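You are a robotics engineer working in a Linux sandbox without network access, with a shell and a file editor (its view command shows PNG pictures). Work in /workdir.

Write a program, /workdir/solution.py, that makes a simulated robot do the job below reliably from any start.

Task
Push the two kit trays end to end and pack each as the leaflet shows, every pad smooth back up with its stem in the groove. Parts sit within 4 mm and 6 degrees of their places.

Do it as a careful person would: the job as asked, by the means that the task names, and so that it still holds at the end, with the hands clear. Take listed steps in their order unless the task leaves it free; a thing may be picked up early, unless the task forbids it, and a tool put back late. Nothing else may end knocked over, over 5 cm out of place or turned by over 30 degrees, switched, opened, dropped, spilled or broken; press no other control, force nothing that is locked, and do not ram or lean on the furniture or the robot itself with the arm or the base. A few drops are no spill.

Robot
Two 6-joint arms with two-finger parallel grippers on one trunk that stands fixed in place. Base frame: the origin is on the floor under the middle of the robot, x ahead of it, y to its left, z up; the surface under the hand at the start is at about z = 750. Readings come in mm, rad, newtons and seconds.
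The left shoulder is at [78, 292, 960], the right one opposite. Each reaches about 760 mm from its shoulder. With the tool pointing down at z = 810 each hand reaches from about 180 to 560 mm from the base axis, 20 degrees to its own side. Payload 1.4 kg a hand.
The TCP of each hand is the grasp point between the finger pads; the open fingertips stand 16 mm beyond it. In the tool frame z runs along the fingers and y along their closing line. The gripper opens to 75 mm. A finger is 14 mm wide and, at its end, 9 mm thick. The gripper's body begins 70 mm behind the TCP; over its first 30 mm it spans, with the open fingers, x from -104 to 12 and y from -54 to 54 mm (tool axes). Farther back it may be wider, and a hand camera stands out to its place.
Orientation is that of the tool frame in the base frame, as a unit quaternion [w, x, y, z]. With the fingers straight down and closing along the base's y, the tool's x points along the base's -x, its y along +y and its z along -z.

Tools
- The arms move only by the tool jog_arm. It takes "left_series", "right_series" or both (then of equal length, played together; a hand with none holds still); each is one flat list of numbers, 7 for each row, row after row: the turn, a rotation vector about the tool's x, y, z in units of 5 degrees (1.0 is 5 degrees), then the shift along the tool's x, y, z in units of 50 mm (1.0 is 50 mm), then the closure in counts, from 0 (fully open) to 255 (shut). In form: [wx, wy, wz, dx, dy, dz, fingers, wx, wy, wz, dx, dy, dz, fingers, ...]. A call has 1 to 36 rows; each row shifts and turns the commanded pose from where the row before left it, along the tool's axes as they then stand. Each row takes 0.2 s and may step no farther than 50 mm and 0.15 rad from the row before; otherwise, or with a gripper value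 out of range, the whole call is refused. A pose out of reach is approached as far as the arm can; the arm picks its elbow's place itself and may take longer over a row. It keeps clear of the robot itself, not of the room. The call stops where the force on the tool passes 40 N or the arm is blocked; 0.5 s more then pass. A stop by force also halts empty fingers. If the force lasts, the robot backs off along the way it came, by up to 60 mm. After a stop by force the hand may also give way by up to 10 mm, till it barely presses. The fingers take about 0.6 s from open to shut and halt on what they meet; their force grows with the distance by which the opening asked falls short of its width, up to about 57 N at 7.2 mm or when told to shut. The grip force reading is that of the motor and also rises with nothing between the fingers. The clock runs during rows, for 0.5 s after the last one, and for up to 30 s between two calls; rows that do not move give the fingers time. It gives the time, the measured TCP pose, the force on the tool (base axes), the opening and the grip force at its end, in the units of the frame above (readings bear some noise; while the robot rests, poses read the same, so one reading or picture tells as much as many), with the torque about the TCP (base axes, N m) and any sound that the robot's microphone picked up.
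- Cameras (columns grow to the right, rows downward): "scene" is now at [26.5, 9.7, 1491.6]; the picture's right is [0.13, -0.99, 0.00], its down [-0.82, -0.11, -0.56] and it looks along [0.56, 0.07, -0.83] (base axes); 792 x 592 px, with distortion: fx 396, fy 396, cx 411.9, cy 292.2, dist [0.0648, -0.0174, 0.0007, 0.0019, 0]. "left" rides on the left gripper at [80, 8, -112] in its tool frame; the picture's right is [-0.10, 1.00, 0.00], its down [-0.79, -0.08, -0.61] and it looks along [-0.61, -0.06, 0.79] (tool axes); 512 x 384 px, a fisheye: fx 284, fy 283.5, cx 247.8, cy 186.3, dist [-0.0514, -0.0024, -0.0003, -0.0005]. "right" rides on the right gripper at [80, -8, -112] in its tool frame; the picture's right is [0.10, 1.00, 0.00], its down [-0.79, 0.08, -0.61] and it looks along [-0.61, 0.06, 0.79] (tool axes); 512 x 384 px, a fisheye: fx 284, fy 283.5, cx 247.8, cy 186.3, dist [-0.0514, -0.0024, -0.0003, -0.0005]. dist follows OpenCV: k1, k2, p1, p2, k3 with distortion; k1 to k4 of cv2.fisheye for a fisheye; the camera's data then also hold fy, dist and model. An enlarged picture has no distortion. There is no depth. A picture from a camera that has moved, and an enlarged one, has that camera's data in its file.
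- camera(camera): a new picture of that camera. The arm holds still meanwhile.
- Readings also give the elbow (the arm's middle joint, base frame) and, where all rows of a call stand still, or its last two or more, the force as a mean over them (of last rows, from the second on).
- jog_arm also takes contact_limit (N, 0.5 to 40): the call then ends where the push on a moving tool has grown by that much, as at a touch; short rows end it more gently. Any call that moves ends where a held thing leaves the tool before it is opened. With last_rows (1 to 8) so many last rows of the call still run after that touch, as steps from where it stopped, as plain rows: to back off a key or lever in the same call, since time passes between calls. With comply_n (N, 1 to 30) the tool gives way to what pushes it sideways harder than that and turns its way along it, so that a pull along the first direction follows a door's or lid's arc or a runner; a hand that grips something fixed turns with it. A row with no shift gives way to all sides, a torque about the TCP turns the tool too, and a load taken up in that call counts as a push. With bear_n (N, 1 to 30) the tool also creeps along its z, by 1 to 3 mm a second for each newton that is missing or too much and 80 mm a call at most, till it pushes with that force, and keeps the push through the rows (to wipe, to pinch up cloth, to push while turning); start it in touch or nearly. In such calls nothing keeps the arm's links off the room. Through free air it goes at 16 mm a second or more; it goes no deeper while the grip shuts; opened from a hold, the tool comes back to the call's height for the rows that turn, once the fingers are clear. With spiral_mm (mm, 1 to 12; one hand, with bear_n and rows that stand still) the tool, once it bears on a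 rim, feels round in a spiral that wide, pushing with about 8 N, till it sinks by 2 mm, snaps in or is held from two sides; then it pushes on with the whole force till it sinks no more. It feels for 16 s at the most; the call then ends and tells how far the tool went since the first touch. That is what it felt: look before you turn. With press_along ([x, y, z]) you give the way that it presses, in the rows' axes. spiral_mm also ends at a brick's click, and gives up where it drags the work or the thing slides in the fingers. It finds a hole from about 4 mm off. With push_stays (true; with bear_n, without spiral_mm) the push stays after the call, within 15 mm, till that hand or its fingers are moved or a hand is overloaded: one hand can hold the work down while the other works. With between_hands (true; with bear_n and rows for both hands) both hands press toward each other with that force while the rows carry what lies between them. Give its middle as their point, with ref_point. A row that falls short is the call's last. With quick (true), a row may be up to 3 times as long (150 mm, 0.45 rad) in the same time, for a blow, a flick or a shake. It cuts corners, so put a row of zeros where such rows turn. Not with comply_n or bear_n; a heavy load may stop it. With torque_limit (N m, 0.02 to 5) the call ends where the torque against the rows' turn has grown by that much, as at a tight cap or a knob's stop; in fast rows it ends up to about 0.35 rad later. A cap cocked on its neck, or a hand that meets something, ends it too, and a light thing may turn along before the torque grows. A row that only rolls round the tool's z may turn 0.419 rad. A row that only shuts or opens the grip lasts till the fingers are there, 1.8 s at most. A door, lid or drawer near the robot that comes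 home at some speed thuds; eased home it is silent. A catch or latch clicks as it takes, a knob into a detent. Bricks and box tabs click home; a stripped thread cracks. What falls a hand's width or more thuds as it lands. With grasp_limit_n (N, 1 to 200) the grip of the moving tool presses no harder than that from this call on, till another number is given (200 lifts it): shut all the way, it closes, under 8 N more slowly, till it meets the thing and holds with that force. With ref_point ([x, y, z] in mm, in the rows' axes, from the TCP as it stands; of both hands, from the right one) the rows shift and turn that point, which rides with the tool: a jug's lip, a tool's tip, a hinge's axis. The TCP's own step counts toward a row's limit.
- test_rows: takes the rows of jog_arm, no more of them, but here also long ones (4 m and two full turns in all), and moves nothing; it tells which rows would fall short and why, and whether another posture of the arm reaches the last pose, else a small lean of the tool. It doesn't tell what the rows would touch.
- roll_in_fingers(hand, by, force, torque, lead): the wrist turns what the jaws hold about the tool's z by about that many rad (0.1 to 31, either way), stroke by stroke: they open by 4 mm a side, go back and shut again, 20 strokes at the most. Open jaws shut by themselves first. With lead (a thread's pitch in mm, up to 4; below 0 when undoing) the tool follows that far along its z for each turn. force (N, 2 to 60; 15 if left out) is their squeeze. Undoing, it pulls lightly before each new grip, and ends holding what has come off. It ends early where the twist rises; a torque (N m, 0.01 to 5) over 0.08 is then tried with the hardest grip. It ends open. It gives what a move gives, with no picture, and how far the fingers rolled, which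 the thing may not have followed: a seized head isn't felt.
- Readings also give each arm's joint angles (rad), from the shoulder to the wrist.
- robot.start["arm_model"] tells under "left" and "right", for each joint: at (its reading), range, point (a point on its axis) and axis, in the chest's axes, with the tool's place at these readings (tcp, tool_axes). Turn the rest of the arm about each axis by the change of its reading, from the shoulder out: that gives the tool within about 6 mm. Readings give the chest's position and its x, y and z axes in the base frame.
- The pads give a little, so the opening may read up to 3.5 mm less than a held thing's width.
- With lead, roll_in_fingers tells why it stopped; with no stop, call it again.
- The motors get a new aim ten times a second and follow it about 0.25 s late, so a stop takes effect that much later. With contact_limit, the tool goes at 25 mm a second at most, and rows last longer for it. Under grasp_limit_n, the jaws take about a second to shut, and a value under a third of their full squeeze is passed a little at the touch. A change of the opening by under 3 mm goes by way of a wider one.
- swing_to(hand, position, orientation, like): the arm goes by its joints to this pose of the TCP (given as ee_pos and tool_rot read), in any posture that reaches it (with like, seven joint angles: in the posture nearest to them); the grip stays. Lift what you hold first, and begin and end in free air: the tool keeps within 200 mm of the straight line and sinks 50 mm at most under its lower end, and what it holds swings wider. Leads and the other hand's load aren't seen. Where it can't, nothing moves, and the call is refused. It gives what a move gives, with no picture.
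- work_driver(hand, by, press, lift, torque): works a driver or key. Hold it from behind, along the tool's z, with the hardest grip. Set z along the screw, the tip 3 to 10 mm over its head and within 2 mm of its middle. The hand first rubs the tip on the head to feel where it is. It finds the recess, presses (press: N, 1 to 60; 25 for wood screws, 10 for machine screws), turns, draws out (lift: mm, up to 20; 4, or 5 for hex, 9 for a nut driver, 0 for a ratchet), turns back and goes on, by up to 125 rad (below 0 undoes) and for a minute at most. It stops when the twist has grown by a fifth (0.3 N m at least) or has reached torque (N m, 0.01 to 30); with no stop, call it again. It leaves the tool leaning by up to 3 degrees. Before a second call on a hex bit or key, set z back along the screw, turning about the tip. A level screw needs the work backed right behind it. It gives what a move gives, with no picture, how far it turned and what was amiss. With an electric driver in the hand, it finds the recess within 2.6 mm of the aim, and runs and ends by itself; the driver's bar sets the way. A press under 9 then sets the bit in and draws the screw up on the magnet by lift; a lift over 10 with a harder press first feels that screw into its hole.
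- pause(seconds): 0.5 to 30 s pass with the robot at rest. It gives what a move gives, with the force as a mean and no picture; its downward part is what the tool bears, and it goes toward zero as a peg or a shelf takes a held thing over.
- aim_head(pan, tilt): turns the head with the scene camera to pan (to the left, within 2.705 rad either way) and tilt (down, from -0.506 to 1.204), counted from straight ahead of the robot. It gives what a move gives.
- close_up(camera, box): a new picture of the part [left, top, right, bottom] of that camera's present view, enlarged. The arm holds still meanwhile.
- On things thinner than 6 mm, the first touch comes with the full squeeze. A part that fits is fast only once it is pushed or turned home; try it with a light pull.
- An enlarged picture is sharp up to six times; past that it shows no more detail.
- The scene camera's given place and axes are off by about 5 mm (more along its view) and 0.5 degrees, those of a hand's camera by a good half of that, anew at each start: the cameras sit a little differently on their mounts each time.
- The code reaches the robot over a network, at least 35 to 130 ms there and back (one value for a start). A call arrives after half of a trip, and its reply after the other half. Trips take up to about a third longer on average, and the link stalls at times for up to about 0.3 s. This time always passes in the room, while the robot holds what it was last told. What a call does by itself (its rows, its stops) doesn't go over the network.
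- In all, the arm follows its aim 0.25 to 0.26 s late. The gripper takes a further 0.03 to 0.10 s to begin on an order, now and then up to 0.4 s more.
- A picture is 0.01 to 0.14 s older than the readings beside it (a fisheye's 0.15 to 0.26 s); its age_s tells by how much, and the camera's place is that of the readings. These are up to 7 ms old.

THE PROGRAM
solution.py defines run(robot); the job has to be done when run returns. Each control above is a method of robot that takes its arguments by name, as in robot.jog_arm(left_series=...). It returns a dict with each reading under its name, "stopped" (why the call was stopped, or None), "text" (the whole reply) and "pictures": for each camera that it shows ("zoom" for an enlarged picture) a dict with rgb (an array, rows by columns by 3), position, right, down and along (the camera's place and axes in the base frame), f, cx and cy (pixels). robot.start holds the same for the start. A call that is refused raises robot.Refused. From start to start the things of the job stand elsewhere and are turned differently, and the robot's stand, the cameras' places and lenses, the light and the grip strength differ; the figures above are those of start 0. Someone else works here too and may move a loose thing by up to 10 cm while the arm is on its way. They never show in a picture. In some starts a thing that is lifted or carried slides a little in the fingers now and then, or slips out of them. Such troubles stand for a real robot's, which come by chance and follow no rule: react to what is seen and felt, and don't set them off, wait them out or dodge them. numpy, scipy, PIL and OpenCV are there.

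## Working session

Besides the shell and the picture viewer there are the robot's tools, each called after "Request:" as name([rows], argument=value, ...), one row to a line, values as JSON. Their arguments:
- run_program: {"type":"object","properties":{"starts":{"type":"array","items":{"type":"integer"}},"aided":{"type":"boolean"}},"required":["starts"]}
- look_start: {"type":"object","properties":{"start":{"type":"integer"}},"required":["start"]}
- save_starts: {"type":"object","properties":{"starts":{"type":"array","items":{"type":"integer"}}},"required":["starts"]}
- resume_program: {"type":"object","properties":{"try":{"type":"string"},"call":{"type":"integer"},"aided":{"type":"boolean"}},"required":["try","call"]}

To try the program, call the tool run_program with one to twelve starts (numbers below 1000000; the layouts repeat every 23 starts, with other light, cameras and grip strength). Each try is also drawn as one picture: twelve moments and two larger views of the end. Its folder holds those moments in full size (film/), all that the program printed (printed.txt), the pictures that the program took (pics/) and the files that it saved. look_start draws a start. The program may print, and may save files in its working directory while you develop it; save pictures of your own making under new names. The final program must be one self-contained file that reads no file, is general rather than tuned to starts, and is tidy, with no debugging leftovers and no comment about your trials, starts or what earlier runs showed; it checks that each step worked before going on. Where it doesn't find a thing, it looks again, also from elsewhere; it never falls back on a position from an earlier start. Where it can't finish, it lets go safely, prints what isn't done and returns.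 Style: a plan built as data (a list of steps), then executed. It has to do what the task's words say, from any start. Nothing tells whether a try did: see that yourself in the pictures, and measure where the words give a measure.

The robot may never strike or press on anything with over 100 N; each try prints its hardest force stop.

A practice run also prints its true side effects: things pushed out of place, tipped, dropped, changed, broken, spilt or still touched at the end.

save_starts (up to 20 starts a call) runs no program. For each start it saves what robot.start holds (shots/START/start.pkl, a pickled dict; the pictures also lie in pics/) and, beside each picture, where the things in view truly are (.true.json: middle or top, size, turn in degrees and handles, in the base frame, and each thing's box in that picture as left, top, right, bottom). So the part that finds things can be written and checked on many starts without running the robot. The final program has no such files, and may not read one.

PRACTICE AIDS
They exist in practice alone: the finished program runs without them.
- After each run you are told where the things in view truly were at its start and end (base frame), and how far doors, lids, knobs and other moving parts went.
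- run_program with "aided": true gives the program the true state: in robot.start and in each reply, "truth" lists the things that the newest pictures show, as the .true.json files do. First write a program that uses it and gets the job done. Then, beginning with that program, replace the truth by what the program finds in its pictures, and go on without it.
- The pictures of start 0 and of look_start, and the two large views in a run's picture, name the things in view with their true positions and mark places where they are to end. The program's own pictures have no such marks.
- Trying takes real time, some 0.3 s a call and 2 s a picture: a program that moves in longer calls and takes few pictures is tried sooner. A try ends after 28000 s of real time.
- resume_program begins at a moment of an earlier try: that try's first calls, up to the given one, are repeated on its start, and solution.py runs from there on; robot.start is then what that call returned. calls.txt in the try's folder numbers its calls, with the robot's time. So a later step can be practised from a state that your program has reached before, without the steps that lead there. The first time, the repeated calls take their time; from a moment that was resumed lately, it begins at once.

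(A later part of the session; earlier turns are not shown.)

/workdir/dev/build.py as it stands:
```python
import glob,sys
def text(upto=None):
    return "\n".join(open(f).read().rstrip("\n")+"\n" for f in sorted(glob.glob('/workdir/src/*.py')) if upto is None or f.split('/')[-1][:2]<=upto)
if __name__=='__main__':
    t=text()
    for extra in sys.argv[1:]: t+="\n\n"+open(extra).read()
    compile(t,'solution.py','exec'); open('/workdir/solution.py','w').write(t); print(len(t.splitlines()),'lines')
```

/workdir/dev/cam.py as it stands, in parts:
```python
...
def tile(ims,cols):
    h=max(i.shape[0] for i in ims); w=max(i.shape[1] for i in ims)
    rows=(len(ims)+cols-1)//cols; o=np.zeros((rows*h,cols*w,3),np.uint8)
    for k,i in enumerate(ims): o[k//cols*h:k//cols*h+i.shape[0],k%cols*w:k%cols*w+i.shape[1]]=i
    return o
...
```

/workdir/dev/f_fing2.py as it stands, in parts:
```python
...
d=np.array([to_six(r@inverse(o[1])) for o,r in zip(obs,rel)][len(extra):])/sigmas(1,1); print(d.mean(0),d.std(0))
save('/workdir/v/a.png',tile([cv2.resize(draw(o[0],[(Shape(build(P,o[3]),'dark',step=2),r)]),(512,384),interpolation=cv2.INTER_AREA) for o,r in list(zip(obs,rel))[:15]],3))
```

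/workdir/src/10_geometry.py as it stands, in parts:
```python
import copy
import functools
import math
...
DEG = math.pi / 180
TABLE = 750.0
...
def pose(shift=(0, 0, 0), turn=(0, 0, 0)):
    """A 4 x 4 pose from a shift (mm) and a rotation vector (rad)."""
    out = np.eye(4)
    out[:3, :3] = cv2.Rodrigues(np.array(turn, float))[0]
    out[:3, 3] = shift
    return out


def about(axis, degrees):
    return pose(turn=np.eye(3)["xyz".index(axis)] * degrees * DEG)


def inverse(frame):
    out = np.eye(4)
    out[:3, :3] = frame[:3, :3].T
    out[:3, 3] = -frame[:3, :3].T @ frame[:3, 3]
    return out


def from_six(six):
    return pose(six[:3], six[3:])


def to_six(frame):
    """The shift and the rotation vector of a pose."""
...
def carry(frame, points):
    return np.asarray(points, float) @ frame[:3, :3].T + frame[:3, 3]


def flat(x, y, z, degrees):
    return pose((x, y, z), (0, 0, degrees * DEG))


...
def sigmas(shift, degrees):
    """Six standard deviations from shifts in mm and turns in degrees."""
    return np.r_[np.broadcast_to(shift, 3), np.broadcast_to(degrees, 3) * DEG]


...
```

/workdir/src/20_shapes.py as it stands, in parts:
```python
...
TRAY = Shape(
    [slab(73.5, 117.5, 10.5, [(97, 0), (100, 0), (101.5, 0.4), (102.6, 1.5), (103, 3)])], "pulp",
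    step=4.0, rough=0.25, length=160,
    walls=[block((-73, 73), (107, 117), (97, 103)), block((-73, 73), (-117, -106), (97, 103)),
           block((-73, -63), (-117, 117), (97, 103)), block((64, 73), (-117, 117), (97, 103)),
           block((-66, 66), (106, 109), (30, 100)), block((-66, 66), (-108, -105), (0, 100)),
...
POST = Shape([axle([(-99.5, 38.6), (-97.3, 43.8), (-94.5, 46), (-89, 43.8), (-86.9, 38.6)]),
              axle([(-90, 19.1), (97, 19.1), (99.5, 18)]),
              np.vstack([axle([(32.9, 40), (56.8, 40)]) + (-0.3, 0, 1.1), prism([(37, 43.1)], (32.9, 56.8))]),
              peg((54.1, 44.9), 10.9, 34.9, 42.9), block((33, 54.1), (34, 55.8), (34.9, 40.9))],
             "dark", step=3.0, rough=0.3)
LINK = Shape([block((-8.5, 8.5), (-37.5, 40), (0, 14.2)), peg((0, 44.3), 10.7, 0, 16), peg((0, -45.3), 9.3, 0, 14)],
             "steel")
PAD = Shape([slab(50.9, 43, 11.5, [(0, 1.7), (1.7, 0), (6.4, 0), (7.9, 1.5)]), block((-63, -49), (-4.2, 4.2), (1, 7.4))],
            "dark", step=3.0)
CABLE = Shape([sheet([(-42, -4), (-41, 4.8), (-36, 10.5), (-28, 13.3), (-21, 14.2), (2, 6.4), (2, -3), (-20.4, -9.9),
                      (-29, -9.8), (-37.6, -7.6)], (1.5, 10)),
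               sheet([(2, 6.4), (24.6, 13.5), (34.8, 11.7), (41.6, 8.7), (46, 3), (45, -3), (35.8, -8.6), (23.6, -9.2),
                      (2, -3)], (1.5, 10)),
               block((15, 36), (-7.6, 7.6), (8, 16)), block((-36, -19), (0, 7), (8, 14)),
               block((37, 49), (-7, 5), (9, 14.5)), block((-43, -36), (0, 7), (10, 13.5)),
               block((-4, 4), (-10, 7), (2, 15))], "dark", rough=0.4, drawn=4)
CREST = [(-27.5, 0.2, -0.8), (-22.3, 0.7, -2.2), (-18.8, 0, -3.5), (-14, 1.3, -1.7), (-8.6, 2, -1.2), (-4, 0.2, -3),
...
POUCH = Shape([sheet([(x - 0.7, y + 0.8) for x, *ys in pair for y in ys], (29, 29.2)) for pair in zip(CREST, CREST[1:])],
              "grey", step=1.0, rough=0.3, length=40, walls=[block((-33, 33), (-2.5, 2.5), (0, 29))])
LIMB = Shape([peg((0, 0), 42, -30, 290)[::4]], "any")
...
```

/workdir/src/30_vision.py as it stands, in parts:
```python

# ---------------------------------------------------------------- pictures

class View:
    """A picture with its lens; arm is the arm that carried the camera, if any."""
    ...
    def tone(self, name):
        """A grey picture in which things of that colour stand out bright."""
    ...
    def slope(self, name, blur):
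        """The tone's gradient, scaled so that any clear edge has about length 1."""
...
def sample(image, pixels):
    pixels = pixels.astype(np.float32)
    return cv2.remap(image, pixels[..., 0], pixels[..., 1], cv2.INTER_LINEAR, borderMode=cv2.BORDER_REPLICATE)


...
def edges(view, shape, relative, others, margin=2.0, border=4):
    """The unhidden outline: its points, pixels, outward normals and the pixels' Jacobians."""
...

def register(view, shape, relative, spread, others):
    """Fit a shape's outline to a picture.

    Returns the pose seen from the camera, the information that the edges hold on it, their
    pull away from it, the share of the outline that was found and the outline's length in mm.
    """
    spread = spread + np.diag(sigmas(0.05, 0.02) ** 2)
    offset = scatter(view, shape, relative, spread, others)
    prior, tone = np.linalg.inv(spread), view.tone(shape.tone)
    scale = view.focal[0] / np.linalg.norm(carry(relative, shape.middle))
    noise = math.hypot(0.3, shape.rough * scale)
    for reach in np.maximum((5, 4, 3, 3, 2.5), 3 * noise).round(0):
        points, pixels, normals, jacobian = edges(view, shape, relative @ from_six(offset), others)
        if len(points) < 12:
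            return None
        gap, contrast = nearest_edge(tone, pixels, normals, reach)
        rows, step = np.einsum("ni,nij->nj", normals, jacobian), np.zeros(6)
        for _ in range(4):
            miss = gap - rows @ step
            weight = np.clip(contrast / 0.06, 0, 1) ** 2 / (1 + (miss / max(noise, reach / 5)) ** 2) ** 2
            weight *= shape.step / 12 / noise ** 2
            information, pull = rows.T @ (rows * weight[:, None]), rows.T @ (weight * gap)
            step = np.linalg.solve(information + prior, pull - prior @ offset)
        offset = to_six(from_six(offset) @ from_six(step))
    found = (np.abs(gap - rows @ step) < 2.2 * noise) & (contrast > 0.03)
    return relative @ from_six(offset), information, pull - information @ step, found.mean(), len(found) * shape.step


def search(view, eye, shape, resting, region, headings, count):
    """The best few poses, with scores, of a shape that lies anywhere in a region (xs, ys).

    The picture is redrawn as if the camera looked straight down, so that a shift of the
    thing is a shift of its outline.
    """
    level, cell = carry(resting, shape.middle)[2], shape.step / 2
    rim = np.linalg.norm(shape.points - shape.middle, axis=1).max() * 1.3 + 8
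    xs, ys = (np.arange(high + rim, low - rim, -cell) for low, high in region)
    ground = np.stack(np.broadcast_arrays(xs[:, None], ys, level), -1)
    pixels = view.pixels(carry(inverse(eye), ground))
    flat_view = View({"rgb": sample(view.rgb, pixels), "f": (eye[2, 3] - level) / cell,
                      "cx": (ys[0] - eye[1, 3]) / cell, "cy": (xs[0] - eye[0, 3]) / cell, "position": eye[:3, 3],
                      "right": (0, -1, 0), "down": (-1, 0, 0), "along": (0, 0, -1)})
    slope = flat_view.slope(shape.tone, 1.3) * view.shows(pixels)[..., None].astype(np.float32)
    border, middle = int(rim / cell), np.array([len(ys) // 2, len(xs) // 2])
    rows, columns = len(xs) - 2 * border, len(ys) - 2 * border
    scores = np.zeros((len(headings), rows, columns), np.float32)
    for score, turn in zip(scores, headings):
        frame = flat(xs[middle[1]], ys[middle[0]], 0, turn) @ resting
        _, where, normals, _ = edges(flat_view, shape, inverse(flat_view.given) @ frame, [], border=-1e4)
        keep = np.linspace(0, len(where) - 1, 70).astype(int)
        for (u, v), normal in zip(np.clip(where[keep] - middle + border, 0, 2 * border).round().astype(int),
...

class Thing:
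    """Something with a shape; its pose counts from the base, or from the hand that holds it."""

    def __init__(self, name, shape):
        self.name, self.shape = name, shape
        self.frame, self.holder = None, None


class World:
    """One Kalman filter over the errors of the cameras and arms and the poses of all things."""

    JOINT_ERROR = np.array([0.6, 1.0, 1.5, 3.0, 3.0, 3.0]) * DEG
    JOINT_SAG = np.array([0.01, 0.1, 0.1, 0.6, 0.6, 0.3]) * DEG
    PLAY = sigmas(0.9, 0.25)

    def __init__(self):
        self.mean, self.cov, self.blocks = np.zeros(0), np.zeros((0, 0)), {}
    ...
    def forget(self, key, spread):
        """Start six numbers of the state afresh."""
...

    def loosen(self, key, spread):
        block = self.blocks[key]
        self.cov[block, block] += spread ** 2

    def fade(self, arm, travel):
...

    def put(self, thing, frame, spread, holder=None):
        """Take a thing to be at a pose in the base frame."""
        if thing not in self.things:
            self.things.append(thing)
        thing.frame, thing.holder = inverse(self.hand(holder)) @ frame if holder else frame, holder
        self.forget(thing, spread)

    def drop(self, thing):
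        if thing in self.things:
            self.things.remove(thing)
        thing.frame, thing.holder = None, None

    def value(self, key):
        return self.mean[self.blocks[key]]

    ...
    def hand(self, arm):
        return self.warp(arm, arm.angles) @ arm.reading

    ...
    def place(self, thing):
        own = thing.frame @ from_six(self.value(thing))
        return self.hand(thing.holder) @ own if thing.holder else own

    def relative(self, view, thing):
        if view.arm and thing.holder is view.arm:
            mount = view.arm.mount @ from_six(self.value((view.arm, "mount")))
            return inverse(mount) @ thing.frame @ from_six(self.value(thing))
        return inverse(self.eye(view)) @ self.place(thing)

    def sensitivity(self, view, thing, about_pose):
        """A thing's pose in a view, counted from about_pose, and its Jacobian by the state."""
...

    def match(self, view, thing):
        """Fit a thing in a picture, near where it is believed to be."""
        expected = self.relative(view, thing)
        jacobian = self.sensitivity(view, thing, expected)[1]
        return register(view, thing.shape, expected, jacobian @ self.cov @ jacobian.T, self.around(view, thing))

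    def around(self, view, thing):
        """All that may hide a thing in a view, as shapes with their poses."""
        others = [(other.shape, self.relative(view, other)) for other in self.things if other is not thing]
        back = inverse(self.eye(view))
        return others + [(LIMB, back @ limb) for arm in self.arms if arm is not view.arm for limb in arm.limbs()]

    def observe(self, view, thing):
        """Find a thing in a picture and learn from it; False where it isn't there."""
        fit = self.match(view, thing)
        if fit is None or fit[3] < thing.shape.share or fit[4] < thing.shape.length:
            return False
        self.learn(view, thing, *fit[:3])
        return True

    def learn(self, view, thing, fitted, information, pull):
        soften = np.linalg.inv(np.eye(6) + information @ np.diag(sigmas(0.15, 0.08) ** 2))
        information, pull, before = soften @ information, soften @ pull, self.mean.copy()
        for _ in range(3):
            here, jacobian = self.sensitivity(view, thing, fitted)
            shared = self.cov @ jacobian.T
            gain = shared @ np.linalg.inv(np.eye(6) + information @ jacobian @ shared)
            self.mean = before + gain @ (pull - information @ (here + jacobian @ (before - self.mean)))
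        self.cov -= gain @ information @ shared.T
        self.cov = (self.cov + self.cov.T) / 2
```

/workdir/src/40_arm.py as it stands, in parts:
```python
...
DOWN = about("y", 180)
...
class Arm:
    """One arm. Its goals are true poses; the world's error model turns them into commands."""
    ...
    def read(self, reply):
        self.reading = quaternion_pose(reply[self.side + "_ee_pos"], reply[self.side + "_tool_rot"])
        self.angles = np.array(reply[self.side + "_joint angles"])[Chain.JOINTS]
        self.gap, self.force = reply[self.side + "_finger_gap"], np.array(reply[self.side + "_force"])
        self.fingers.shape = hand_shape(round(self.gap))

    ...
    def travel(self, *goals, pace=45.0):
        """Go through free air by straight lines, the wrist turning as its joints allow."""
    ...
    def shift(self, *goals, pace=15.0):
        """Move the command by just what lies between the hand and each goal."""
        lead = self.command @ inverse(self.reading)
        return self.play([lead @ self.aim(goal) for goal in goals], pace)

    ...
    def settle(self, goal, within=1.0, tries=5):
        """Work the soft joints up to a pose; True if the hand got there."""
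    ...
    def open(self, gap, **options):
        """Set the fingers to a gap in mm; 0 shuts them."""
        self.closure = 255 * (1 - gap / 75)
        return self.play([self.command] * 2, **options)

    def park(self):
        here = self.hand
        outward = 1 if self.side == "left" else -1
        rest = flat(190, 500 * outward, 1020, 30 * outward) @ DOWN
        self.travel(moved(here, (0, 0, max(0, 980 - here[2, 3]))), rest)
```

```bash
cd /workdir && python - <<'E'
s=open('src/30_vision.py').read()
s=s.replace('''    def put(self, thing, frame, spread, holder=None):
        """Take a thing to be at a pose in the base frame."""
        if thing not in self.things:
            self.things.append(thing)
        thing.frame, thing.holder = inverse(self.hand(holder)) @ frame if holder else frame, holder
        self.forget(thing, spread)
''','''    def put(self, thing, frame, spread, holder=None):
        """Take a thing to be at a pose in the base frame; a held thing's spread counts at the TCP."""
        if thing not in self.things:
            self.things.append(thing)
        thing.frame, thing.holder = inverse(self.hand(holder)) @ frame if holder else frame, holder
        self.forget(thing, 0 * spread)
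        self.loosen(thing, spread, inverse(thing.frame) if holder else None)
''')
s=s.replace('''    def loosen(self, key, spread):
        block = self.blocks[key]
        self.cov[block, block] += spread ** 2
''','''    def loosen(self, key, spread, pivot=None):
        """Allow for an unknown move, along and about the axes of a pivot."""
        root = np.diag(spread)
        if pivot is not None:
            turn = pivot[:3, :3]
            root = np.block([[turn, np.cross(pivot[:3, 3], turn.T).T], [np.zeros((3, 3)), turn]]) @ root
        self.cov[np.ix_(self.blocks[key], self.blocks[key])] += root @ root.T
''')
a=s.index("    def match(self"); b=s.index("    def around(")
s=s[:a]+'''    def match(self, view, thing, slack=0.0):
        """Fit a thing in a picture, near where it is believed to be."""
        expected = self.relative(view, thing)
        jacobian = self.sensitivity(view, thing, expected)[1]
        spread = jacobian @ self.cov @ jacobian.T + np.diag(sigmas(slack, slack / 2) ** 2)
        return register(view, thing.shape, expected, spread, self.around(view, thing))

'''+s[b:]
a=s.index("    def observe(self"); b=s.index("    def learn(")
s=s[:a]+'''    def observe(self, view, thing):
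        """Find a thing in a picture and learn from it: True, False if it isn't there, None if it is hidden."""
        fit = self.match(view, thing)
        if fit.length < thing.shape.length:
            return None
        if fit.share < thing.shape.share + 0.15:
            fit = max(fit, self.match(view, thing, 2.0), key=lambda each: each.share)
        if fit.share < thing.shape.share:
            return False
        self.learn(view, thing, fit)
        return True

'''+s[b:]
s=s.replace('''    def learn(self, view, thing, fitted, information, pull):
        soften = np.linalg.inv(np.eye(6) + information @ np.diag(sigmas(0.15, 0.08) ** 2))
        information, pull, before = soften @ information, soften @ pull, self.mean.copy()
        for _ in range(3):
            here, jacobian = self.sensitivity(view, thing, fitted)''','''    def learn(self, view, thing, fit):
        soften = np.linalg.inv(np.eye(6) + fit.information @ np.diag(sigmas(0.15, 0.08) ** 2))
        information, pull, before = soften @ fit.information, soften @ fit.pull, self.mean.copy()
        for _ in range(3):
            here, jacobian = self.sensitivity(view, thing, fit.pose)''')
s=s.replace('''def register(view, shape, relative, spread, others):
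    """Fit a shape's outline to a picture.

    Returns the pose seen from the camera, the information that the edges hold on it, their
    pull away from it, the share of the outline that was found and the outline's length in mm.
    """
''','''Fit = collections.namedtuple("Fit", "pose information pull share length")


def register(view, shape, relative, spread, others):
    """Fit a shape's outline to a picture.

    Returns the pose seen from the camera, the information that the edges hold on it, their
    pull away from it, the share of the outline that was found and the outline's length in mm.
    """
''')
s=s.replace('''        if len(points) < 12:
            return None
''','''        if len(points) < 12:
            return Fit(relative, None, None, 0, 0)
''')
s=s.replace('''    return relative @ from_six(offset), information, pull - information @ step, found.mean(), len(found) * shape.step
''','''    return Fit(relative @ from_six(offset), information, pull - information @ step, found.mean(),
               len(found) * shape.step)
''')
s=s.replace("level, cell = carry(resting, shape.middle)[2], shape.step / 2","level, cell = carry(resting, shape.middle)[2], 0.7 * shape.step").replace('flat_view.slope(shape.tone, 1.3)','flat_view.slope(shape.tone, 1.0)')
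a=s.index("class Thing:"); b=s.index("class World:")
s=s[:a]+'''class Thing:
    """Something with a shape; its pose counts from the base, or from the hand that holds it."""

    def __init__(self, name, shape, kind=None):
        self.name, self.shape, self.kind = name, shape, kind
        self.frame, self.holder = None, None


'''+s[b:]
open('src/30_vision.py','w').write(s)
s=open('src/10_geometry.py').read()
s=s.replace("import copy\n","import collections\nimport copy\n")
open('src/10_geometry.py','w').write(s)
s=open('src/20_shapes.py').read()
s=s.replace("step=4.0, rough=0.25, length=160,","step=4.0, rough=0.25, share=0.65, length=160,").replace('''             "steel")''','''             "steel", share=0.65)''').replace('''"dark", step=3.0)
CABLE''','''"dark", step=3.0, share=0.65)
CABLE''').replace('"dark", rough=0.4, drawn=4)','"dark", rough=0.4, share=0.6, drawn=4)').replace('rough=0.3, length=40,','rough=0.3, share=0.75, length=40,')
open('src/20_shapes.py','w').write(s)
E
cat > src/50_sight.py <<'E'

# ---------------------------------------------------------------- finding things

Kind = collections.namedtuple("Kind", "name shape height spread region headings")
ANY_WAY = np.arange(-90, 90, 5)
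KINDS = {kind.name: kind for kind in (
    Kind("tray", TRAY, TABLE, sigmas((20, 20, 0.3), (0.1, 0.1, 4)), ((260, 560), (-400, 320)), ANY_WAY),
    Kind("post", POST, 800.5, sigmas((20, 20, 1), (0.5, 3, 3)), ((480, 660), (-320, 280)), np.arange(-9, 10, 3)),
    Kind("pad", PAD, 784, sigmas((20, 20, 0.5), (0.4, 0.4, 4)), ((280, 640), (180, 560)), np.arange(-45, 46, 5)),
    Kind("link", LINK, 756, sigmas((20, 20, 0.4), (0.5, 1, 4)), ((240, 660), (-620, -260)), ANY_WAY),
    Kind("cable", CABLE, 756, sigmas((20, 20, 0.5), (2, 1, 4)), ((240, 660), (-620, -260)), ANY_WAY + 90),
    Kind("pouch", POUCH, 756, sigmas((20, 20, 0.5), (3, 1, 4)), ((440, 680), (-620, -260)), np.arange(-108, -71, 3)))}


class Sight:
    """Takes pictures and keeps the world's beliefs up to date."""

    def __init__(self, robot, world, arms):
        self.robot, self.world = robot, world
        self.lenses = {arm: View(robot.start["pictures"][arm.side], arm) for arm in arms}
        self.lenses[None] = View(robot.start["pictures"]["scene"])

    def turn_head(self, pan):
        self.robot.aim_head(pan=pan, tilt=1.0)
        self.lenses[None] = View(self.robot.camera(camera="scene")["pictures"]["scene"])

    def picture(self, arm, points):
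        """A picture of these points from an arm's camera, or from the head's; None if they are out of view."""
        lens, camera = self.lenses[arm], arm.side if arm else "scene"
        seen = carry(inverse(self.world.eye(lens)), points)
        pixels = lens.pixels(seen[seen[:, 2] > 10])
        if not len(pixels):
            return None
        pad = max(12.0, (lens.size[0] / 6 - np.ptp(pixels, axis=0).max()) / 2)
        low, high = np.maximum(pixels.min(0) - pad, 0), np.minimum(pixels.max(0) + pad, lens.size - 1)
        if (high - low).min() < 20:
            return None
        if (high - low).max() > (0.4 if arm else 0.8) * lens.size[0]:
            view = View(self.robot.camera(camera=camera)["pictures"][camera], arm)
        else:
            box = [int(edge) for edge in (*low, *high)]
            view = View(self.robot.close_up(camera=camera, box=box)["pictures"]["zoom"], arm)
        if arm:
            arm.reading = view.given @ inverse(arm.mount)
        return view

    def look(self, arm, *things):
        """Look at things; tells for each whether it is where it was believed to be, or None if hidden."""
        view = self.picture(arm, np.vstack([carry(self.world.place(thing), thing.shape.points) for thing in things]))
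        return [view and self.world.observe(view, thing) for thing in things]

    def candidates(self, kind, arm, region, headings, count):
        """Poses, best first, at which something of a kind is seen."""
        world, reach = self.world, np.abs(kind.shape.points[:, :2]).max()
        view = self.picture(arm, block(*(np.add(span, (-reach, reach)) * 0.5 + np.array(span) * 0.5 for span in region),
                                       (TABLE, kind.height + kind.shape.points[:, 2].max())))
        if view is None:
            return []
        eye, found = world.eye(view), []
        others = world.around(view, None)
        for frame, score in search(view, eye, kind.shape, pose((0, 0, kind.height)), region, headings, 2 * count + 3):
            fit = register(view, kind.shape, inverse(eye) @ frame, np.diag(sigmas(3, (1, 1, 3)) ** 2), others)
            if fit.share > kind.shape.share - 0.1 and fit.length > 2 * kind.shape.length - 30:
                found.append((score + fit.share, frame))
        return [frame for _, frame in sorted(found, key=lambda each: -each[0])]

    def admit(self, thing, frame, arm=None):
        """Check a candidate in a close picture, either way round, and take it on if it holds."""
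        world, shape = self.world, thing.shape
        for other in world.things:
            if other.shape is shape and other is not thing and np.linalg.norm((world.place(other) - frame)[:3, 3]) < 20:
                return False
        view = self.picture(arm, carry(frame, shape.points * 1.15))
        if view is None:
            return False
        eye, others, fits = world.eye(view), world.around(view, thing), []
        for turn in (0, 180):
            start = inverse(eye) @ frame @ about("z", turn)
            fit = register(view, shape, start, np.diag(sigmas((4, 4, 2), (1, 1, 3)) ** 2), others)
            fits.append((fit.share + (facing(view, fit.pose) if shape is TRAY else 0), turn, fit))
        _, turn, fit = max(fits, key=lambda each: each[0])
        if fit.share < shape.share or fit.length < shape.length:
            return False
        world.put(thing, frame @ about("z", turn), thing.kind.spread)
        world.learn(view, thing, fit)
        return True

    def find(self, things, arm=None, region=None, headings=None):
        """Search for things of one kind; returns those that were not found."""
        kind, missing = things[0].kind, list(things)
        for thing in things:
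            self.world.drop(thing)
        headings = kind.headings if headings is None else headings
        for frame in self.candidates(kind, arm, region or kind.region, headings, len(things)):
            if missing and self.admit(missing[0], frame, arm):
                missing.pop(0)
        return missing


def facing(view, relative):
    """How much brighter a tray is on its ledges than where they would be were it turned round."""
    ledges = np.vstack([block(np.arange(-58, -38, 4), np.r_[-60:-38:4, -16:22:4], [100]),
                        block(np.arange(17, 32, 4), np.r_[-72:-48:4], [95])])
    here, opposite = (sample(view.tone("pulp"), view.pixels(carry(relative, ledges * (sign, sign, 1)))[None]).mean()
                      for sign in (1, -1))
    return 3 * (here - opposite) / (here + opposite)
E
cat > dev/debug.py <<'E'
# ---- development only
import pickle, time
np.set_printoptions(precision=1, suppress=True, linewidth=200)
_count=[0]; _shown=[]; _T0=time.time()
def six(f): return np.round(to_six(f)/sigmas(1,1),1).tolist()
def _draw(view,items,fits):
    im=np.ascontiguousarray((255*(view.rgb/255.)**.6).astype('u1'))
    for shape,rel,others,color in fits:
        for p in edges(view,shape,rel,others)[1]: cv2.circle(im,tuple((p*16).astype(int)),12,color,-1,cv2.LINE_AA,4)
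    return im
_obs=World.observe; _match=World.match; _learn=World.learn; _pic=Sight.picture
_last={}
def _picture(self,arm,points):
    v=_pic(self,arm,points)
    if v is not None: _count[0]+=1; v.n=_count[0]; v.fits=[]
    return v
def _m(self,view,thing,slack=0.0):
    f=_match(self,view,thing,slack); _last.setdefault('fits',[]).append(f); return f
def _save(view): cv2.imwrite(f'v{view.n:03d}.jpg',_draw(view,None,view.fits)[:,:,::-1],[cv2.IMWRITE_JPEG_QUALITY,88])
def _o(self,view,thing):
    _last['fits']=[]; before=self.relative(view,thing); others=self.around(view,thing)
    r=_obs(self,view,thing); f=max(_last['fits'],key=lambda f:f.share)
    print(f"  v{view.n} {view.arm.side[0] if view.arm else 's'} {thing.name}: {r} {'/'.join(f'{g.share:.2f}' for g in _last['fits'])} L{f.length:.0f} d={six(inverse(before)@(self.relative(view,thing) if r else f.pose))}")
    view.fits.append((thing.shape,self.relative(view,thing) if r else f.pose,others,(0,255,0) if r else (255,0,0))); _save(view)
    return r
World.observe=_o; World.match=_m; Sight.picture=_picture
_admit=Sight.admit
def _a(self,thing,frame,arm=None):
    r=_admit(self,thing,frame,arm); print(f'  v{_count[0]} admit {thing.name} {r}',six(self.world.place(thing) if r else frame)); return r
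Sight.admit=_a
def calib(world):
    for k in world.blocks:
        if isinstance(k,tuple) and k[1] in('joints','mount','stand'): print('   ',k[0].side,k[1],world.value(k)/(DEG if k[1] in('joints','sag') else sigmas(1,1)))
    print('    scene',world.value('scene')/sigmas(1,1))
E
cat > dev/x_push.py <<'E'
def run(robot):
    world = World()
    L, R = arms = [Arm(robot, world, s) for s in ("left", "right")]
    sight = Sight(robot, world, arms)
    for a in arms: a.park()
    sight.turn_head(0.0)
    things = {k: [Thing(f"{k}{i}", kind.shape, kind) for i in (0, 1)] for k, kind in KINDS.items()}
    for k in things: print(k, [t.name for t in sight.find(things[k])], time.time()-_T0)
    trays = sorted(things["tray"], key=lambda t: world.place(t)[1, 3])
    for a, t in ((L, trays[1]), (R, trays[0])):
        x, y = world.place(t)[:2, 3]; s = 1 if a is L else -1
        for roll, tilt, h in ((0, 10, 160), (50*s, 10, 150), (0, 40, 150)):
            a.travel(flat(x, y, 853, roll) @ about("y", -tilt) @ DOWN @ pose((0, 0, -h)))
            sight.look(a, a.fingers, t, *[u for u in trays if u is not t])
        if a is L: a.park()
    calib(world)
    for k in things:
        for t in things[k]: print(t.name, six(world.place(t)))
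    t = trays[0]; a = R
    def rep(tag):
        world.loosen(t, sigmas((5, 5, .5), (.7, .7, 3))); sight.look(None, t)
        print(tag, 'tray', six(world.place(t)), 'hand in tray', six(inverse(world.place(t)) @ a.hand @ DOWN), 'F', a.force)
    a.open(66)
    T = world.place(t)
    P = lambda X, Y, z: T @ pose((X, Y, z)) @ DOWN
    a.travel(P(-21, -19.5, 150)); sight.look(a, t); T = world.place(t)
    a.settle(P(-21, -19.5, 130)); a.shift(P(-21, -19.5, 90)); a.settle(P(-21, -19.5, 86)); rep('in')
    for X in (-26, -31, -41, -21, -11, -1):
        a.shift(P(X, -19.5, 86), pace=5); rep(f'X{X}')
    a.shift(P(-7, -19.5, 86)); a.shift(P(-7, -19.5, 140)); rep('out')
    a.open(0); T = world.place(t)
    a.settle(P(-21, 90, 130)); a.shift(P(-21, 90, 95)); rep('in')
    for Y in (100, 110, 130):
        a.shift(P(-21, Y, 95), pace=5); rep(f'Y{Y}')
    a.shift(P(-21, 120, 95)); a.shift(P(-21, 120, 150)); rep('out')
E
python dev/build.py dev/debug.py dev/x_push.py
```

```text
929 lines
```

Request:
run_program(starts=[15], aided=true)

```text
start 15: the program ran to its end; ended at 100 s after 77 calls; force stops 0; side effects: kit tray2 is still touched; picture: runs/011_start15/film.png
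truly, at the start (base frame, mm): kit post middle [518.0, 149.0, 804.0], turned 0.0 degrees; kit link arm middle [281.0, -416.0, 764.0], turned -81.0 degrees; kit charging pad middle [330.0, 424.0, 788.0], turned -83.0 degrees; kit screw pouch middle [484.0, -392.0, 771.0], turned -83.0 degrees; kit cable bundle middle [378.0, -405.0, 764.0], turned -85.0 degrees; kit tray middle [360.0, -159.0, 801.0], turned -86.0 degrees; kit post middle [518.0, -96.0, 804.0], turned 0.0 degrees; kit link arm middle [328.0, -410.0, 764.0], turned -84.0 degrees; kit charging pad middle [474.0, 436.0, 788.0], turned -88.0 degrees; kit screw pouch middle [534.0, -387.0, 771.0], turned -83.0 degrees; kit cable bundle middle [434.0, -398.0, 764.0], turned -82.0 degrees; kit tray middle [338.0, 180.0, 801.0], turned -90.0 degrees; small parts board middle [400.0, -402.0, 759.0], turned -83.0 degrees; post rest middle [508.0, 25.0, 775.0], turned -90.0 degrees; pad rest middle [402.0, 430.0, 767.0], turned -86.0 degrees; leaflet middle [666.0, 44.0, 1017.0], turned -90.0 degrees
truly, at the end (base frame, mm): kit post middle [518.0, 149.0, 804.0], turned 0.0 degrees; kit link arm middle [281.0, -416.0, 764.0], turned -81.0 degrees; kit charging pad middle [331.0, 440.0, 788.0], turned -85.0 degrees; kit screw pouch middle [484.0, -392.0, 771.0], turned -83.0 degrees; kit cable bundle middle [378.0, -405.0, 764.0], turned -85.0 degrees; kit tray middle [317.0, 55.0, 828.0], turned -88.0 degrees; kit post middle [518.0, -96.0, 804.0], turned 0.0 degrees; kit link arm middle [328.0, -410.0, 764.0], turned -84.0 degrees; kit charging pad middle [476.0, 446.0, 788.0], turned -90.0 degrees; kit screw pouch middle [534.0, -387.0, 771.0], turned -83.0 degrees; kit cable bundle middle [434.0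, -398.0, 764.0], turned -82.0 degrees; kit tray middle [340.0, 284.0, 801.0], turned -89.0 degrees; post rest middle [508.0, 25.0, 775.0], turned -90.0 degrees; pad rest middle [404.0, 444.0, 767.0], turned -88.0 degrees; leaflet middle [666.0, 44.0, 1017.0], turned -90.0 degrees; small parts board middle [400.0, -402.0, 759.0], turned -83.0 degrees
2, -0.1, 0.1]
  v26 s tray1: False 0.13/0.46 L620 d=[-23.5, 5.6, -2.6, -0.5, -0.3, 1.3]
in tray [364.1, -161.2, 750.0, 0.1, -0.0, 3.2] hand in tray [-21.1, -17.9, 91.7, 1.0, 0.3, 0.2] F [-2.7 -2.8 28.7]
  v27 s tray1: False 0.47/0.47 L620 d=[-25.6, 6.2, -0.2, -0.3, 0.3, 1.4]
X-26 tray [364.1, -161.2, 750.0, 0.1, -0.0, 3.2] hand in tray [-23.9, -18.7, 87.8, 1.0, 0.2, 0.2] F [-0.2 -4.1 31.6]
  v28 s tray1: False 0.46/0.46 L620 d=[-25.7, 6.4, -0.2, -0.3, 0.3, 1.3]
X-31 tray [364.1, -161.2, 750.0, 0.1, -0.0, 3.2] hand in tray [-24.5, -18.5, 87.4, 0.6, -1.4, -0.2] F [ 0.8 -5.2 32.7]
  v29 s tray1: False 0.45/0.45 L620 d=[-25.8, 6.6, -0.2, -0.2, 0.3, 1.4]
X-41 tray [364.1, -161.2, 750.0, 0.1, -0.0, 3.2] hand in tray [-26.2, -17.7, 87.2, 0.1, -3.2, -1.6] F [ 2.3 -5.8 33.3]
  v30 s tray1: False 0.45/0.44 L624 d=[-27.4, 6.3, -0.3, -0.3, 0.8, 1.2]
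X-21 tray [364.1, -161.2, 750.0, 0.1, -0.0, 3.2] hand in tray [-26.0, -18.2, 86.2, -0.9, -0.0, -1.3] F [-1.5 -4.  32.1]
  v31 s tray1: False 0.45/0.44 L624 d=[-27.4, 6.4, -0.3, -0.4, 0.8, 1.4]
X-11 tray [364.1, -161.2, 750.0, 0.1, -0.0, 3.2] hand in tray [-23.6, -18.9, 86.7, 0.1, 3.1, 0.3] F [-3.3 -3.6 30.6]
  v32 s tray1: False 0.44/0.45 L620 d=[-26.7, 6.9, -0.9, -0.2, 0.7, 1.6]
X-1 tray [364.1, -161.2, 750.0, 0.1, -0.0, 3.2] hand in tray [-19.6, -19.6, 88.0, -0.2, 4.1, 1.6] F [-5.7 -2.5 30.7]
  v33 s tray1: False 0.45/0.44 L620 d=[-25.6, 7.1, -0.3, -0.2, 0.6, 1.3]
out tray [364.1, -161.2, 750.0, 0.1, -0.0, 3.2] hand in tray [-17.1, -19.4, 95.3, -2.5, 1.1, 0.9] F [-3.6  0.   7.9]
  v34 s tray1: False 0.20/0.22 L376 d=[-4.0, -9.2, 0.6, -0.7, -0.8, 5.7]
in tray [364.1, -161.2, 750.0, 0.1, -0.0, 3.2] hand in tray [-16.1, 94.1, 108.9, 1.2, -1.4, -0.1] F [-0.4  0.4  1.1]
  v35 s tray1: False 0.17/0.09 L372 d=[-25.6, 0.1, 1.0, 0.1, -1.2, -2.1]
Y100 tray [364.1, -161.2, 750.0, 0.1, -0.0, 3.2] hand in tray [-21.1, 97.6, 98.2, 0.3, -0.3, 0.4] F [-2.3 -2.8  3.3]
  v36 s tray1: False 0.20/0.17 L416 d=[-25.9, -3.1, -0.1, 0.4, -0.3, -1.4]
Y110 tray [364.1, -161.2, 750.0, 0.1, -0.0, 3.2] hand in tray [-20.4, 107.6, 97.7, -0.3, -0.6, 0.0] F [-3.6 -5.4  4.8]
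  v37 s tray1: False 0.24/0.26 L404 d=[-24.4, 8.3, 0.0, -1.3, -0.2, -2.4]
Y130 tray [364.1, -161.2, 750.0, 0.1, -0.0, 3.2] hand in tray [-19.4, 125.5, 98.7, -0.3, 0.0, -0.2] F [-2.9 -7.3  4.6]
  v38 s tray1: False 0.21/0.22 L384 d=[-9.0, -1.5, -0.3, 0.8, -0.6, -3.3]
out tray [364.1, -161.2, 750.0, 0.1, -0.0, 3.2] hand in tray [-27.6, 119.9, 123.7, -0.7, 1.7, -0.1] F [-0.7 -0.3 -2.1]
```

```bash
cd /workdir && head -75 runs/011_start15/printed.txt | cut -c1-170; ls runs/011_start15 | tr '\n' ' '; cat > dev/tv.py <<'E'
import sys,cv2,numpy as np
from cam import tile
run=sys.argv[1]; cols=int(sys.argv[2]); w=int(sys.argv[3]); ims=[]
for n in sys.argv[4:]:
    im=cv2.imread(f'/workdir/runs/{run}/v{int(n):03d}.jpg') if n.isdigit() else cv2.imread(f'/workdir/runs/{run}/{n}')
    if im is None: continue
    s=min(w/im.shape[1],w*.8/im.shape[0]); im=cv2.resize(im,None,fx=s,fy=s,interpolation=cv2.INTER_AREA if s<1 else cv2.INTER_CUBIC); cv2.putText(im,n[-16:],(5,18),0,.6,(0,255,255),2); ims.append(im)
cv2.imwrite('/workdir/v/a.png',tile(ims,cols))
E
cd dev; python tv.py 011_start15 3 520 19 21 22 25 26 32
```

```text
  v2 admit tray0 True [342.5, 177.3, 750.0, -0.0, -0.0, -0.6]
  v3 admit tray1 True [360.0, -162.3, 750.0, 0.0, -0.0, 3.0]
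tray [] 10.0135018825531
  v5 admit post0 True [515.3, 145.7, 799.9, -0.1, 1.2, -0.5]
  v6 admit post1 True [513.0, -100.5, 799.8, 0.5, -0.1, -0.1]
post [] 15.500657796859741
  v8 admit pad0 True [491.2, 432.4, 783.8, -0.7, -0.0, 1.8]
  v9 admit pad1 True [346.2, 423.3, 783.8, -0.5, 0.1, 6.8]
pad [] 20.314686059951782
  v11 admit link0 True [325.9, -412.0, 756.0, 0.5, 0.8, 5.3]
  v12 admit link1 True [278.5, -417.2, 756.0, 0.5, 0.7, 8.3]
link [] 26.680221557617188
  v14 admit cable0 True [432.0, -401.0, 756.0, 0.1, -0.1, -82.6]
  v15 admit cable1 True [376.4, -406.5, 756.0, 0.1, -0.1, -85.7]
cable [] 33.67609977722168
  v17 admit pouch0 True [530.9, -389.6, 756.0, 0.3, -0.2, -84.4]
  v17 admit pouch1 False [532.1, -396.7, 756.0, 0.0, 0.0, -84.0]
  v18 admit pouch1 True [481.4, -394.0, 756.0, 0.2, -0.1, -84.4]
pouch [] 43.30383253097534
  v19 l left hand: True 0.84/0.96 L178 d=[1.2, -1.1, -7.9, -0.1, -0.1, 0.1]
  v19 l tray0: True 0.99 L752 d=[-8.1, 11.8, 0.2, 1.7, 1.5, -3.3]
  v19 l tray1: True 0.97 L464 d=[-0.3, -0.1, -0.5, 0.1, 0.1, -0.0]
  v20 l left hand: True 0.97 L156 d=[0.1, -0.0, -0.3, 0.0, -0.0, -0.0]
  v20 l tray0: True 1.00 L596 d=[-0.7, -1.0, 0.1, -0.1, 0.1, -0.2]
  v20 l tray1: None 0.00 L0 d=[0.0, 0.0, 0.0, 0.0, 0.0, 0.0]
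  v21 l left hand: True 0.96 L224 d=[0.0, -0.0, -0.2, 0.0, -0.0, -0.0]
  v21 l tray0: True 0.96 L752 d=[1.3, -1.2, -0.5, -0.4, -0.3, 0.3]
  v21 l tray1: True 0.79/0.81 L448 d=[0.9, 0.1, -0.5, 0.1, 0.0, 0.2]
  v22 r right hand: True 0.97 L176 d=[-2.5, -2.2, -3.4, 0.1, -0.1, 0.0]
  v22 r tray1: True 0.98 L748 d=[-6.3, 5.0, -0.0, 0.0, 1.0, 3.2]
  v22 r tray0: True 0.98 L404 d=[-0.4, 0.0, -0.4, -0.1, 0.1, 0.0]
  v23 r right hand: True 0.99 L168 d=[0.0, -0.0, -0.1, 0.0, 0.0, 0.0]
  v23 r tray1: True 1.00 L596 d=[-0.2, 2.0, 0.4, 0.2, 0.0, 0.1]
  v23 r tray0: None 0.00 L0 d=[0.0, 0.0, 0.0, 0.0, 0.0, 0.0]
  v24 r right hand: True 0.97 L224 d=[0.0, 0.0, -0.1, 0.0, -0.0, 0.0]
  v24 r tray1: True 0.91 L752 d=[1.7, -0.1, -1.1, 0.1, -0.3, -0.2]
  v24 r tray0: True 0.93 L432 d=[-0.3, 0.1, 0.6, 0.1, 0.0, 0.0]
    left joints [-0.3 -0.2  0.3 -1.8 -0.6  3.3]
    left stand [-0.3  0.6 -0.2  0.  -0.   0. ]
    left mount [ 1.4 -4.   7.4  0.1 -0.1 -0.1]
    right joints [-0.4  0.   0.  -0.6  0.8  2.5]
    right stand [-0.4 -0.6 -0.1 -0.  -0.  -0. ]
    right mount [ 1.9 -3.9  1.5  0.   0.2  0.1]
    scene [ 0.5 -3.2 -0.8 -0.3 -0.3 -0. ]
tray0 [344.6, 178.3, 750.2, -0.0, -0.0, -0.5]
tray1 [364.1, -161.2, 750.0, 0.1, -0.0, 3.2]
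post0 [518.3, 146.8, 800.3, -0.0, 1.1, -0.4]
post1 [516.5, -99.1, 799.9, 0.5, -0.1, 0.0]
pad0 [493.2, 433.6, 783.8, -0.6, -0.0, 2.0]
pad1 [348.5, 423.5, 783.8, -0.6, 0.1, 6.9]
link0 [330.3, -411.7, 756.0, 0.5, 0.8, 5.4]
link1 [282.7, -416.9, 756.0, 0.5, 0.7, 8.4]
cable0 [436.0, -400.5, 756.0, 0.0, -0.1, -82.5]
cable1 [380.3, -406.2, 756.0, 0.1, -0.2, -85.6]
pouch0 [534.7, -389.1, 756.0, 0.3, -0.2, -84.3]
pouch1 [485.2, -393.6, 756.0, 0.1, -0.1, -84.3]
  v25 r tray1: False 0.12/0.13 L600 d=[-2.2, 1.3, -1.6, 0.2, -0.1, 0.1]
  v26 s tray1: False 0.13/0.46 L620 d=[-23.5, 5.6, -2.6, -0.5, -0.3, 1.3]
in tray [364.1, -161.2, 750.0, 0.1, -0.0, 3.2] hand in tray [-21.1, -17.9, 91.7, 1.0, 0.3, 0.2] F [-2.7 -2.8 28.7]
  v27 s tray1: False 0.47/0.47 L620 d=[-25.6, 6.2, -0.2, -0.3, 0.3, 1.4]
X-26 tray [364.1, -161.2, 750.0, 0.1, -0.0, 3.2] hand in tray [-23.9, -18.7, 87.8, 1.0, 0.2, 0.2] F [-0.2 -4.1 31.6]
  v28 s tray1: False 0.46/0.46 L620 d=[-25.7, 6.4, -0.2, -0.3, 0.3, 1.3]
X-31 tray [364.1, -161.2, 750.0, 0.1, -0.0, 3.2] hand in tray [-24.5, -18.5, 87.4, 0.6, -1.4, -0.2] F [ 0.8 -5.2 32.7]
  v29 s tray1: False 0.45/0.45 L620 d=[-25.8, 6.6, -0.2, -0.2, 0.3, 1.4]
X-41 tray [364.1, -161.2, 750.0, 0.1, -0.0, 3.2] hand in tray [-26.2, -17.7, 87.2, 0.1, -3.2, -1.6] F [ 2.3 -5.8 33.3]
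  v30 s tray1: False 0.45/0.44 L624 d=[-27.4, 6.3, -0.3, -0.3, 0.8, 1.2]
X-21 tray [364.1, -161.2, 750.0, 0.1, -0.0, 3.2] hand in tray [-26.0, -18.2, 86.2, -0.9, -0.0, -1.3] F [-1.5 -4.  32.1]
  v31 s tray1: False 0.45/0.44 L624 d=[-27.4, 6.4, -0.3, -0.4, 0.8, 1.4]
X-11 tray [364.1, -161.2, 750.0, 0.1, -0.0, 3.2] hand in tray [-23.6, -18.9, 86.7, 0.1, 3.1, 0.3] F [-3.3 -3.6 30.6]
  v32 s tray1: False 0.44/0.45 L620 d=[-26.7, 6.9, -0.9, -0.2, 0.7, 1.6]
X-1 tray [364.1, -161.2, 750.0, 0.1, -0.0, 3.2] hand in tray [-19.6, -19.6, 88.0, -0.2, 4.1, 1.6] F [-5.7 -2.5 30.7]
  v33 s tray1: False 0.45/0.44 L620 d=[-25.6, 7.1, -0.3, -0.2, 0.6, 1.3]
out tray [364.1, -161.2, 750.0, 0.1, -0.0, 3.2] hand in tray [-17.1, -19.4, 95.3, -2.5, 1.1, 0.9] F [-3.6  0.   7.9]
  v34 s tray1: False 0.20/0.22 L376 d=[-4.0, -9.2, 0.6, -0.7, -0.8, 5.7]
in tray [364.1, -161.2, 750.0, 0.1, -0.0, 3.2] hand in tray [-16.1, 94.1, 108.9, 1.2, -1.4, -0.1] F [-0.4  0.4  1.1]
calls.txt film film.png pics printed.txt solution.py v019.jpg v020.jpg v021.jpg v022.jpg v023.jpg v024.jpg v025.jpg v026.jpg v027.jpg v028.jpg v029.jpg v030.jpg v031.jpg v032.jpg v033.jpg v034.jpg v035.jpg v036.jpg v037.jpg v038.jpg 
```

View /workdir/v/a.png

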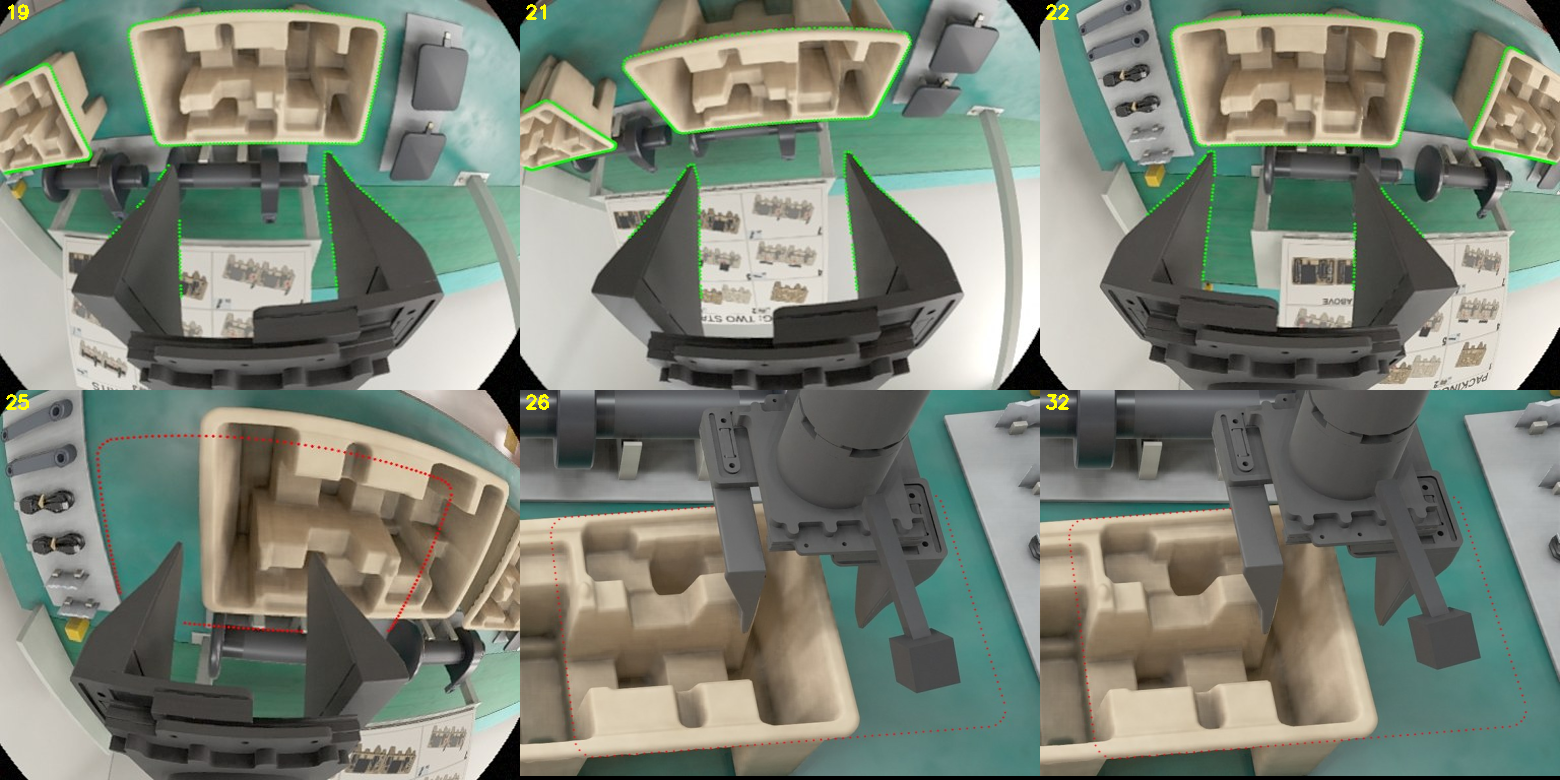

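```bash
cd /workdir && python - <<'E'
s=open('dev/x_push.py').read()
s=s.replace("for k in things: print(k,","for k in ('tray',): print(k,").replace('''    for k in things:
        for t in things[k]: print(t.name, six(world.place(t)))
''','')
s=s.replace('''    a.travel(P(-21, -19.5, 150)); sight.look(a, t); T = world.place(t)
''','''    for i in range(2):
        T = world.place(t); a.travel(P(-21, -19.5, 150))
        if sight.look(a, t)[0]: break
        a.park(); sight.find([t])
    T = world.place(t)
''').replace("for Y in (100, 110, 130):","for Y in (75,60,40):").replace("P(-21, 90,","P(-21, -88,").replace("P(-21, Y, 95)","P(-21, Y-175, 95)").replace("P(-21, 120,","P(-21, -125,")
open('dev/x_push.py','w').write(s)
E
python dev/build.py dev/debug.py dev/x_push.py
```

```text
931 lines
```

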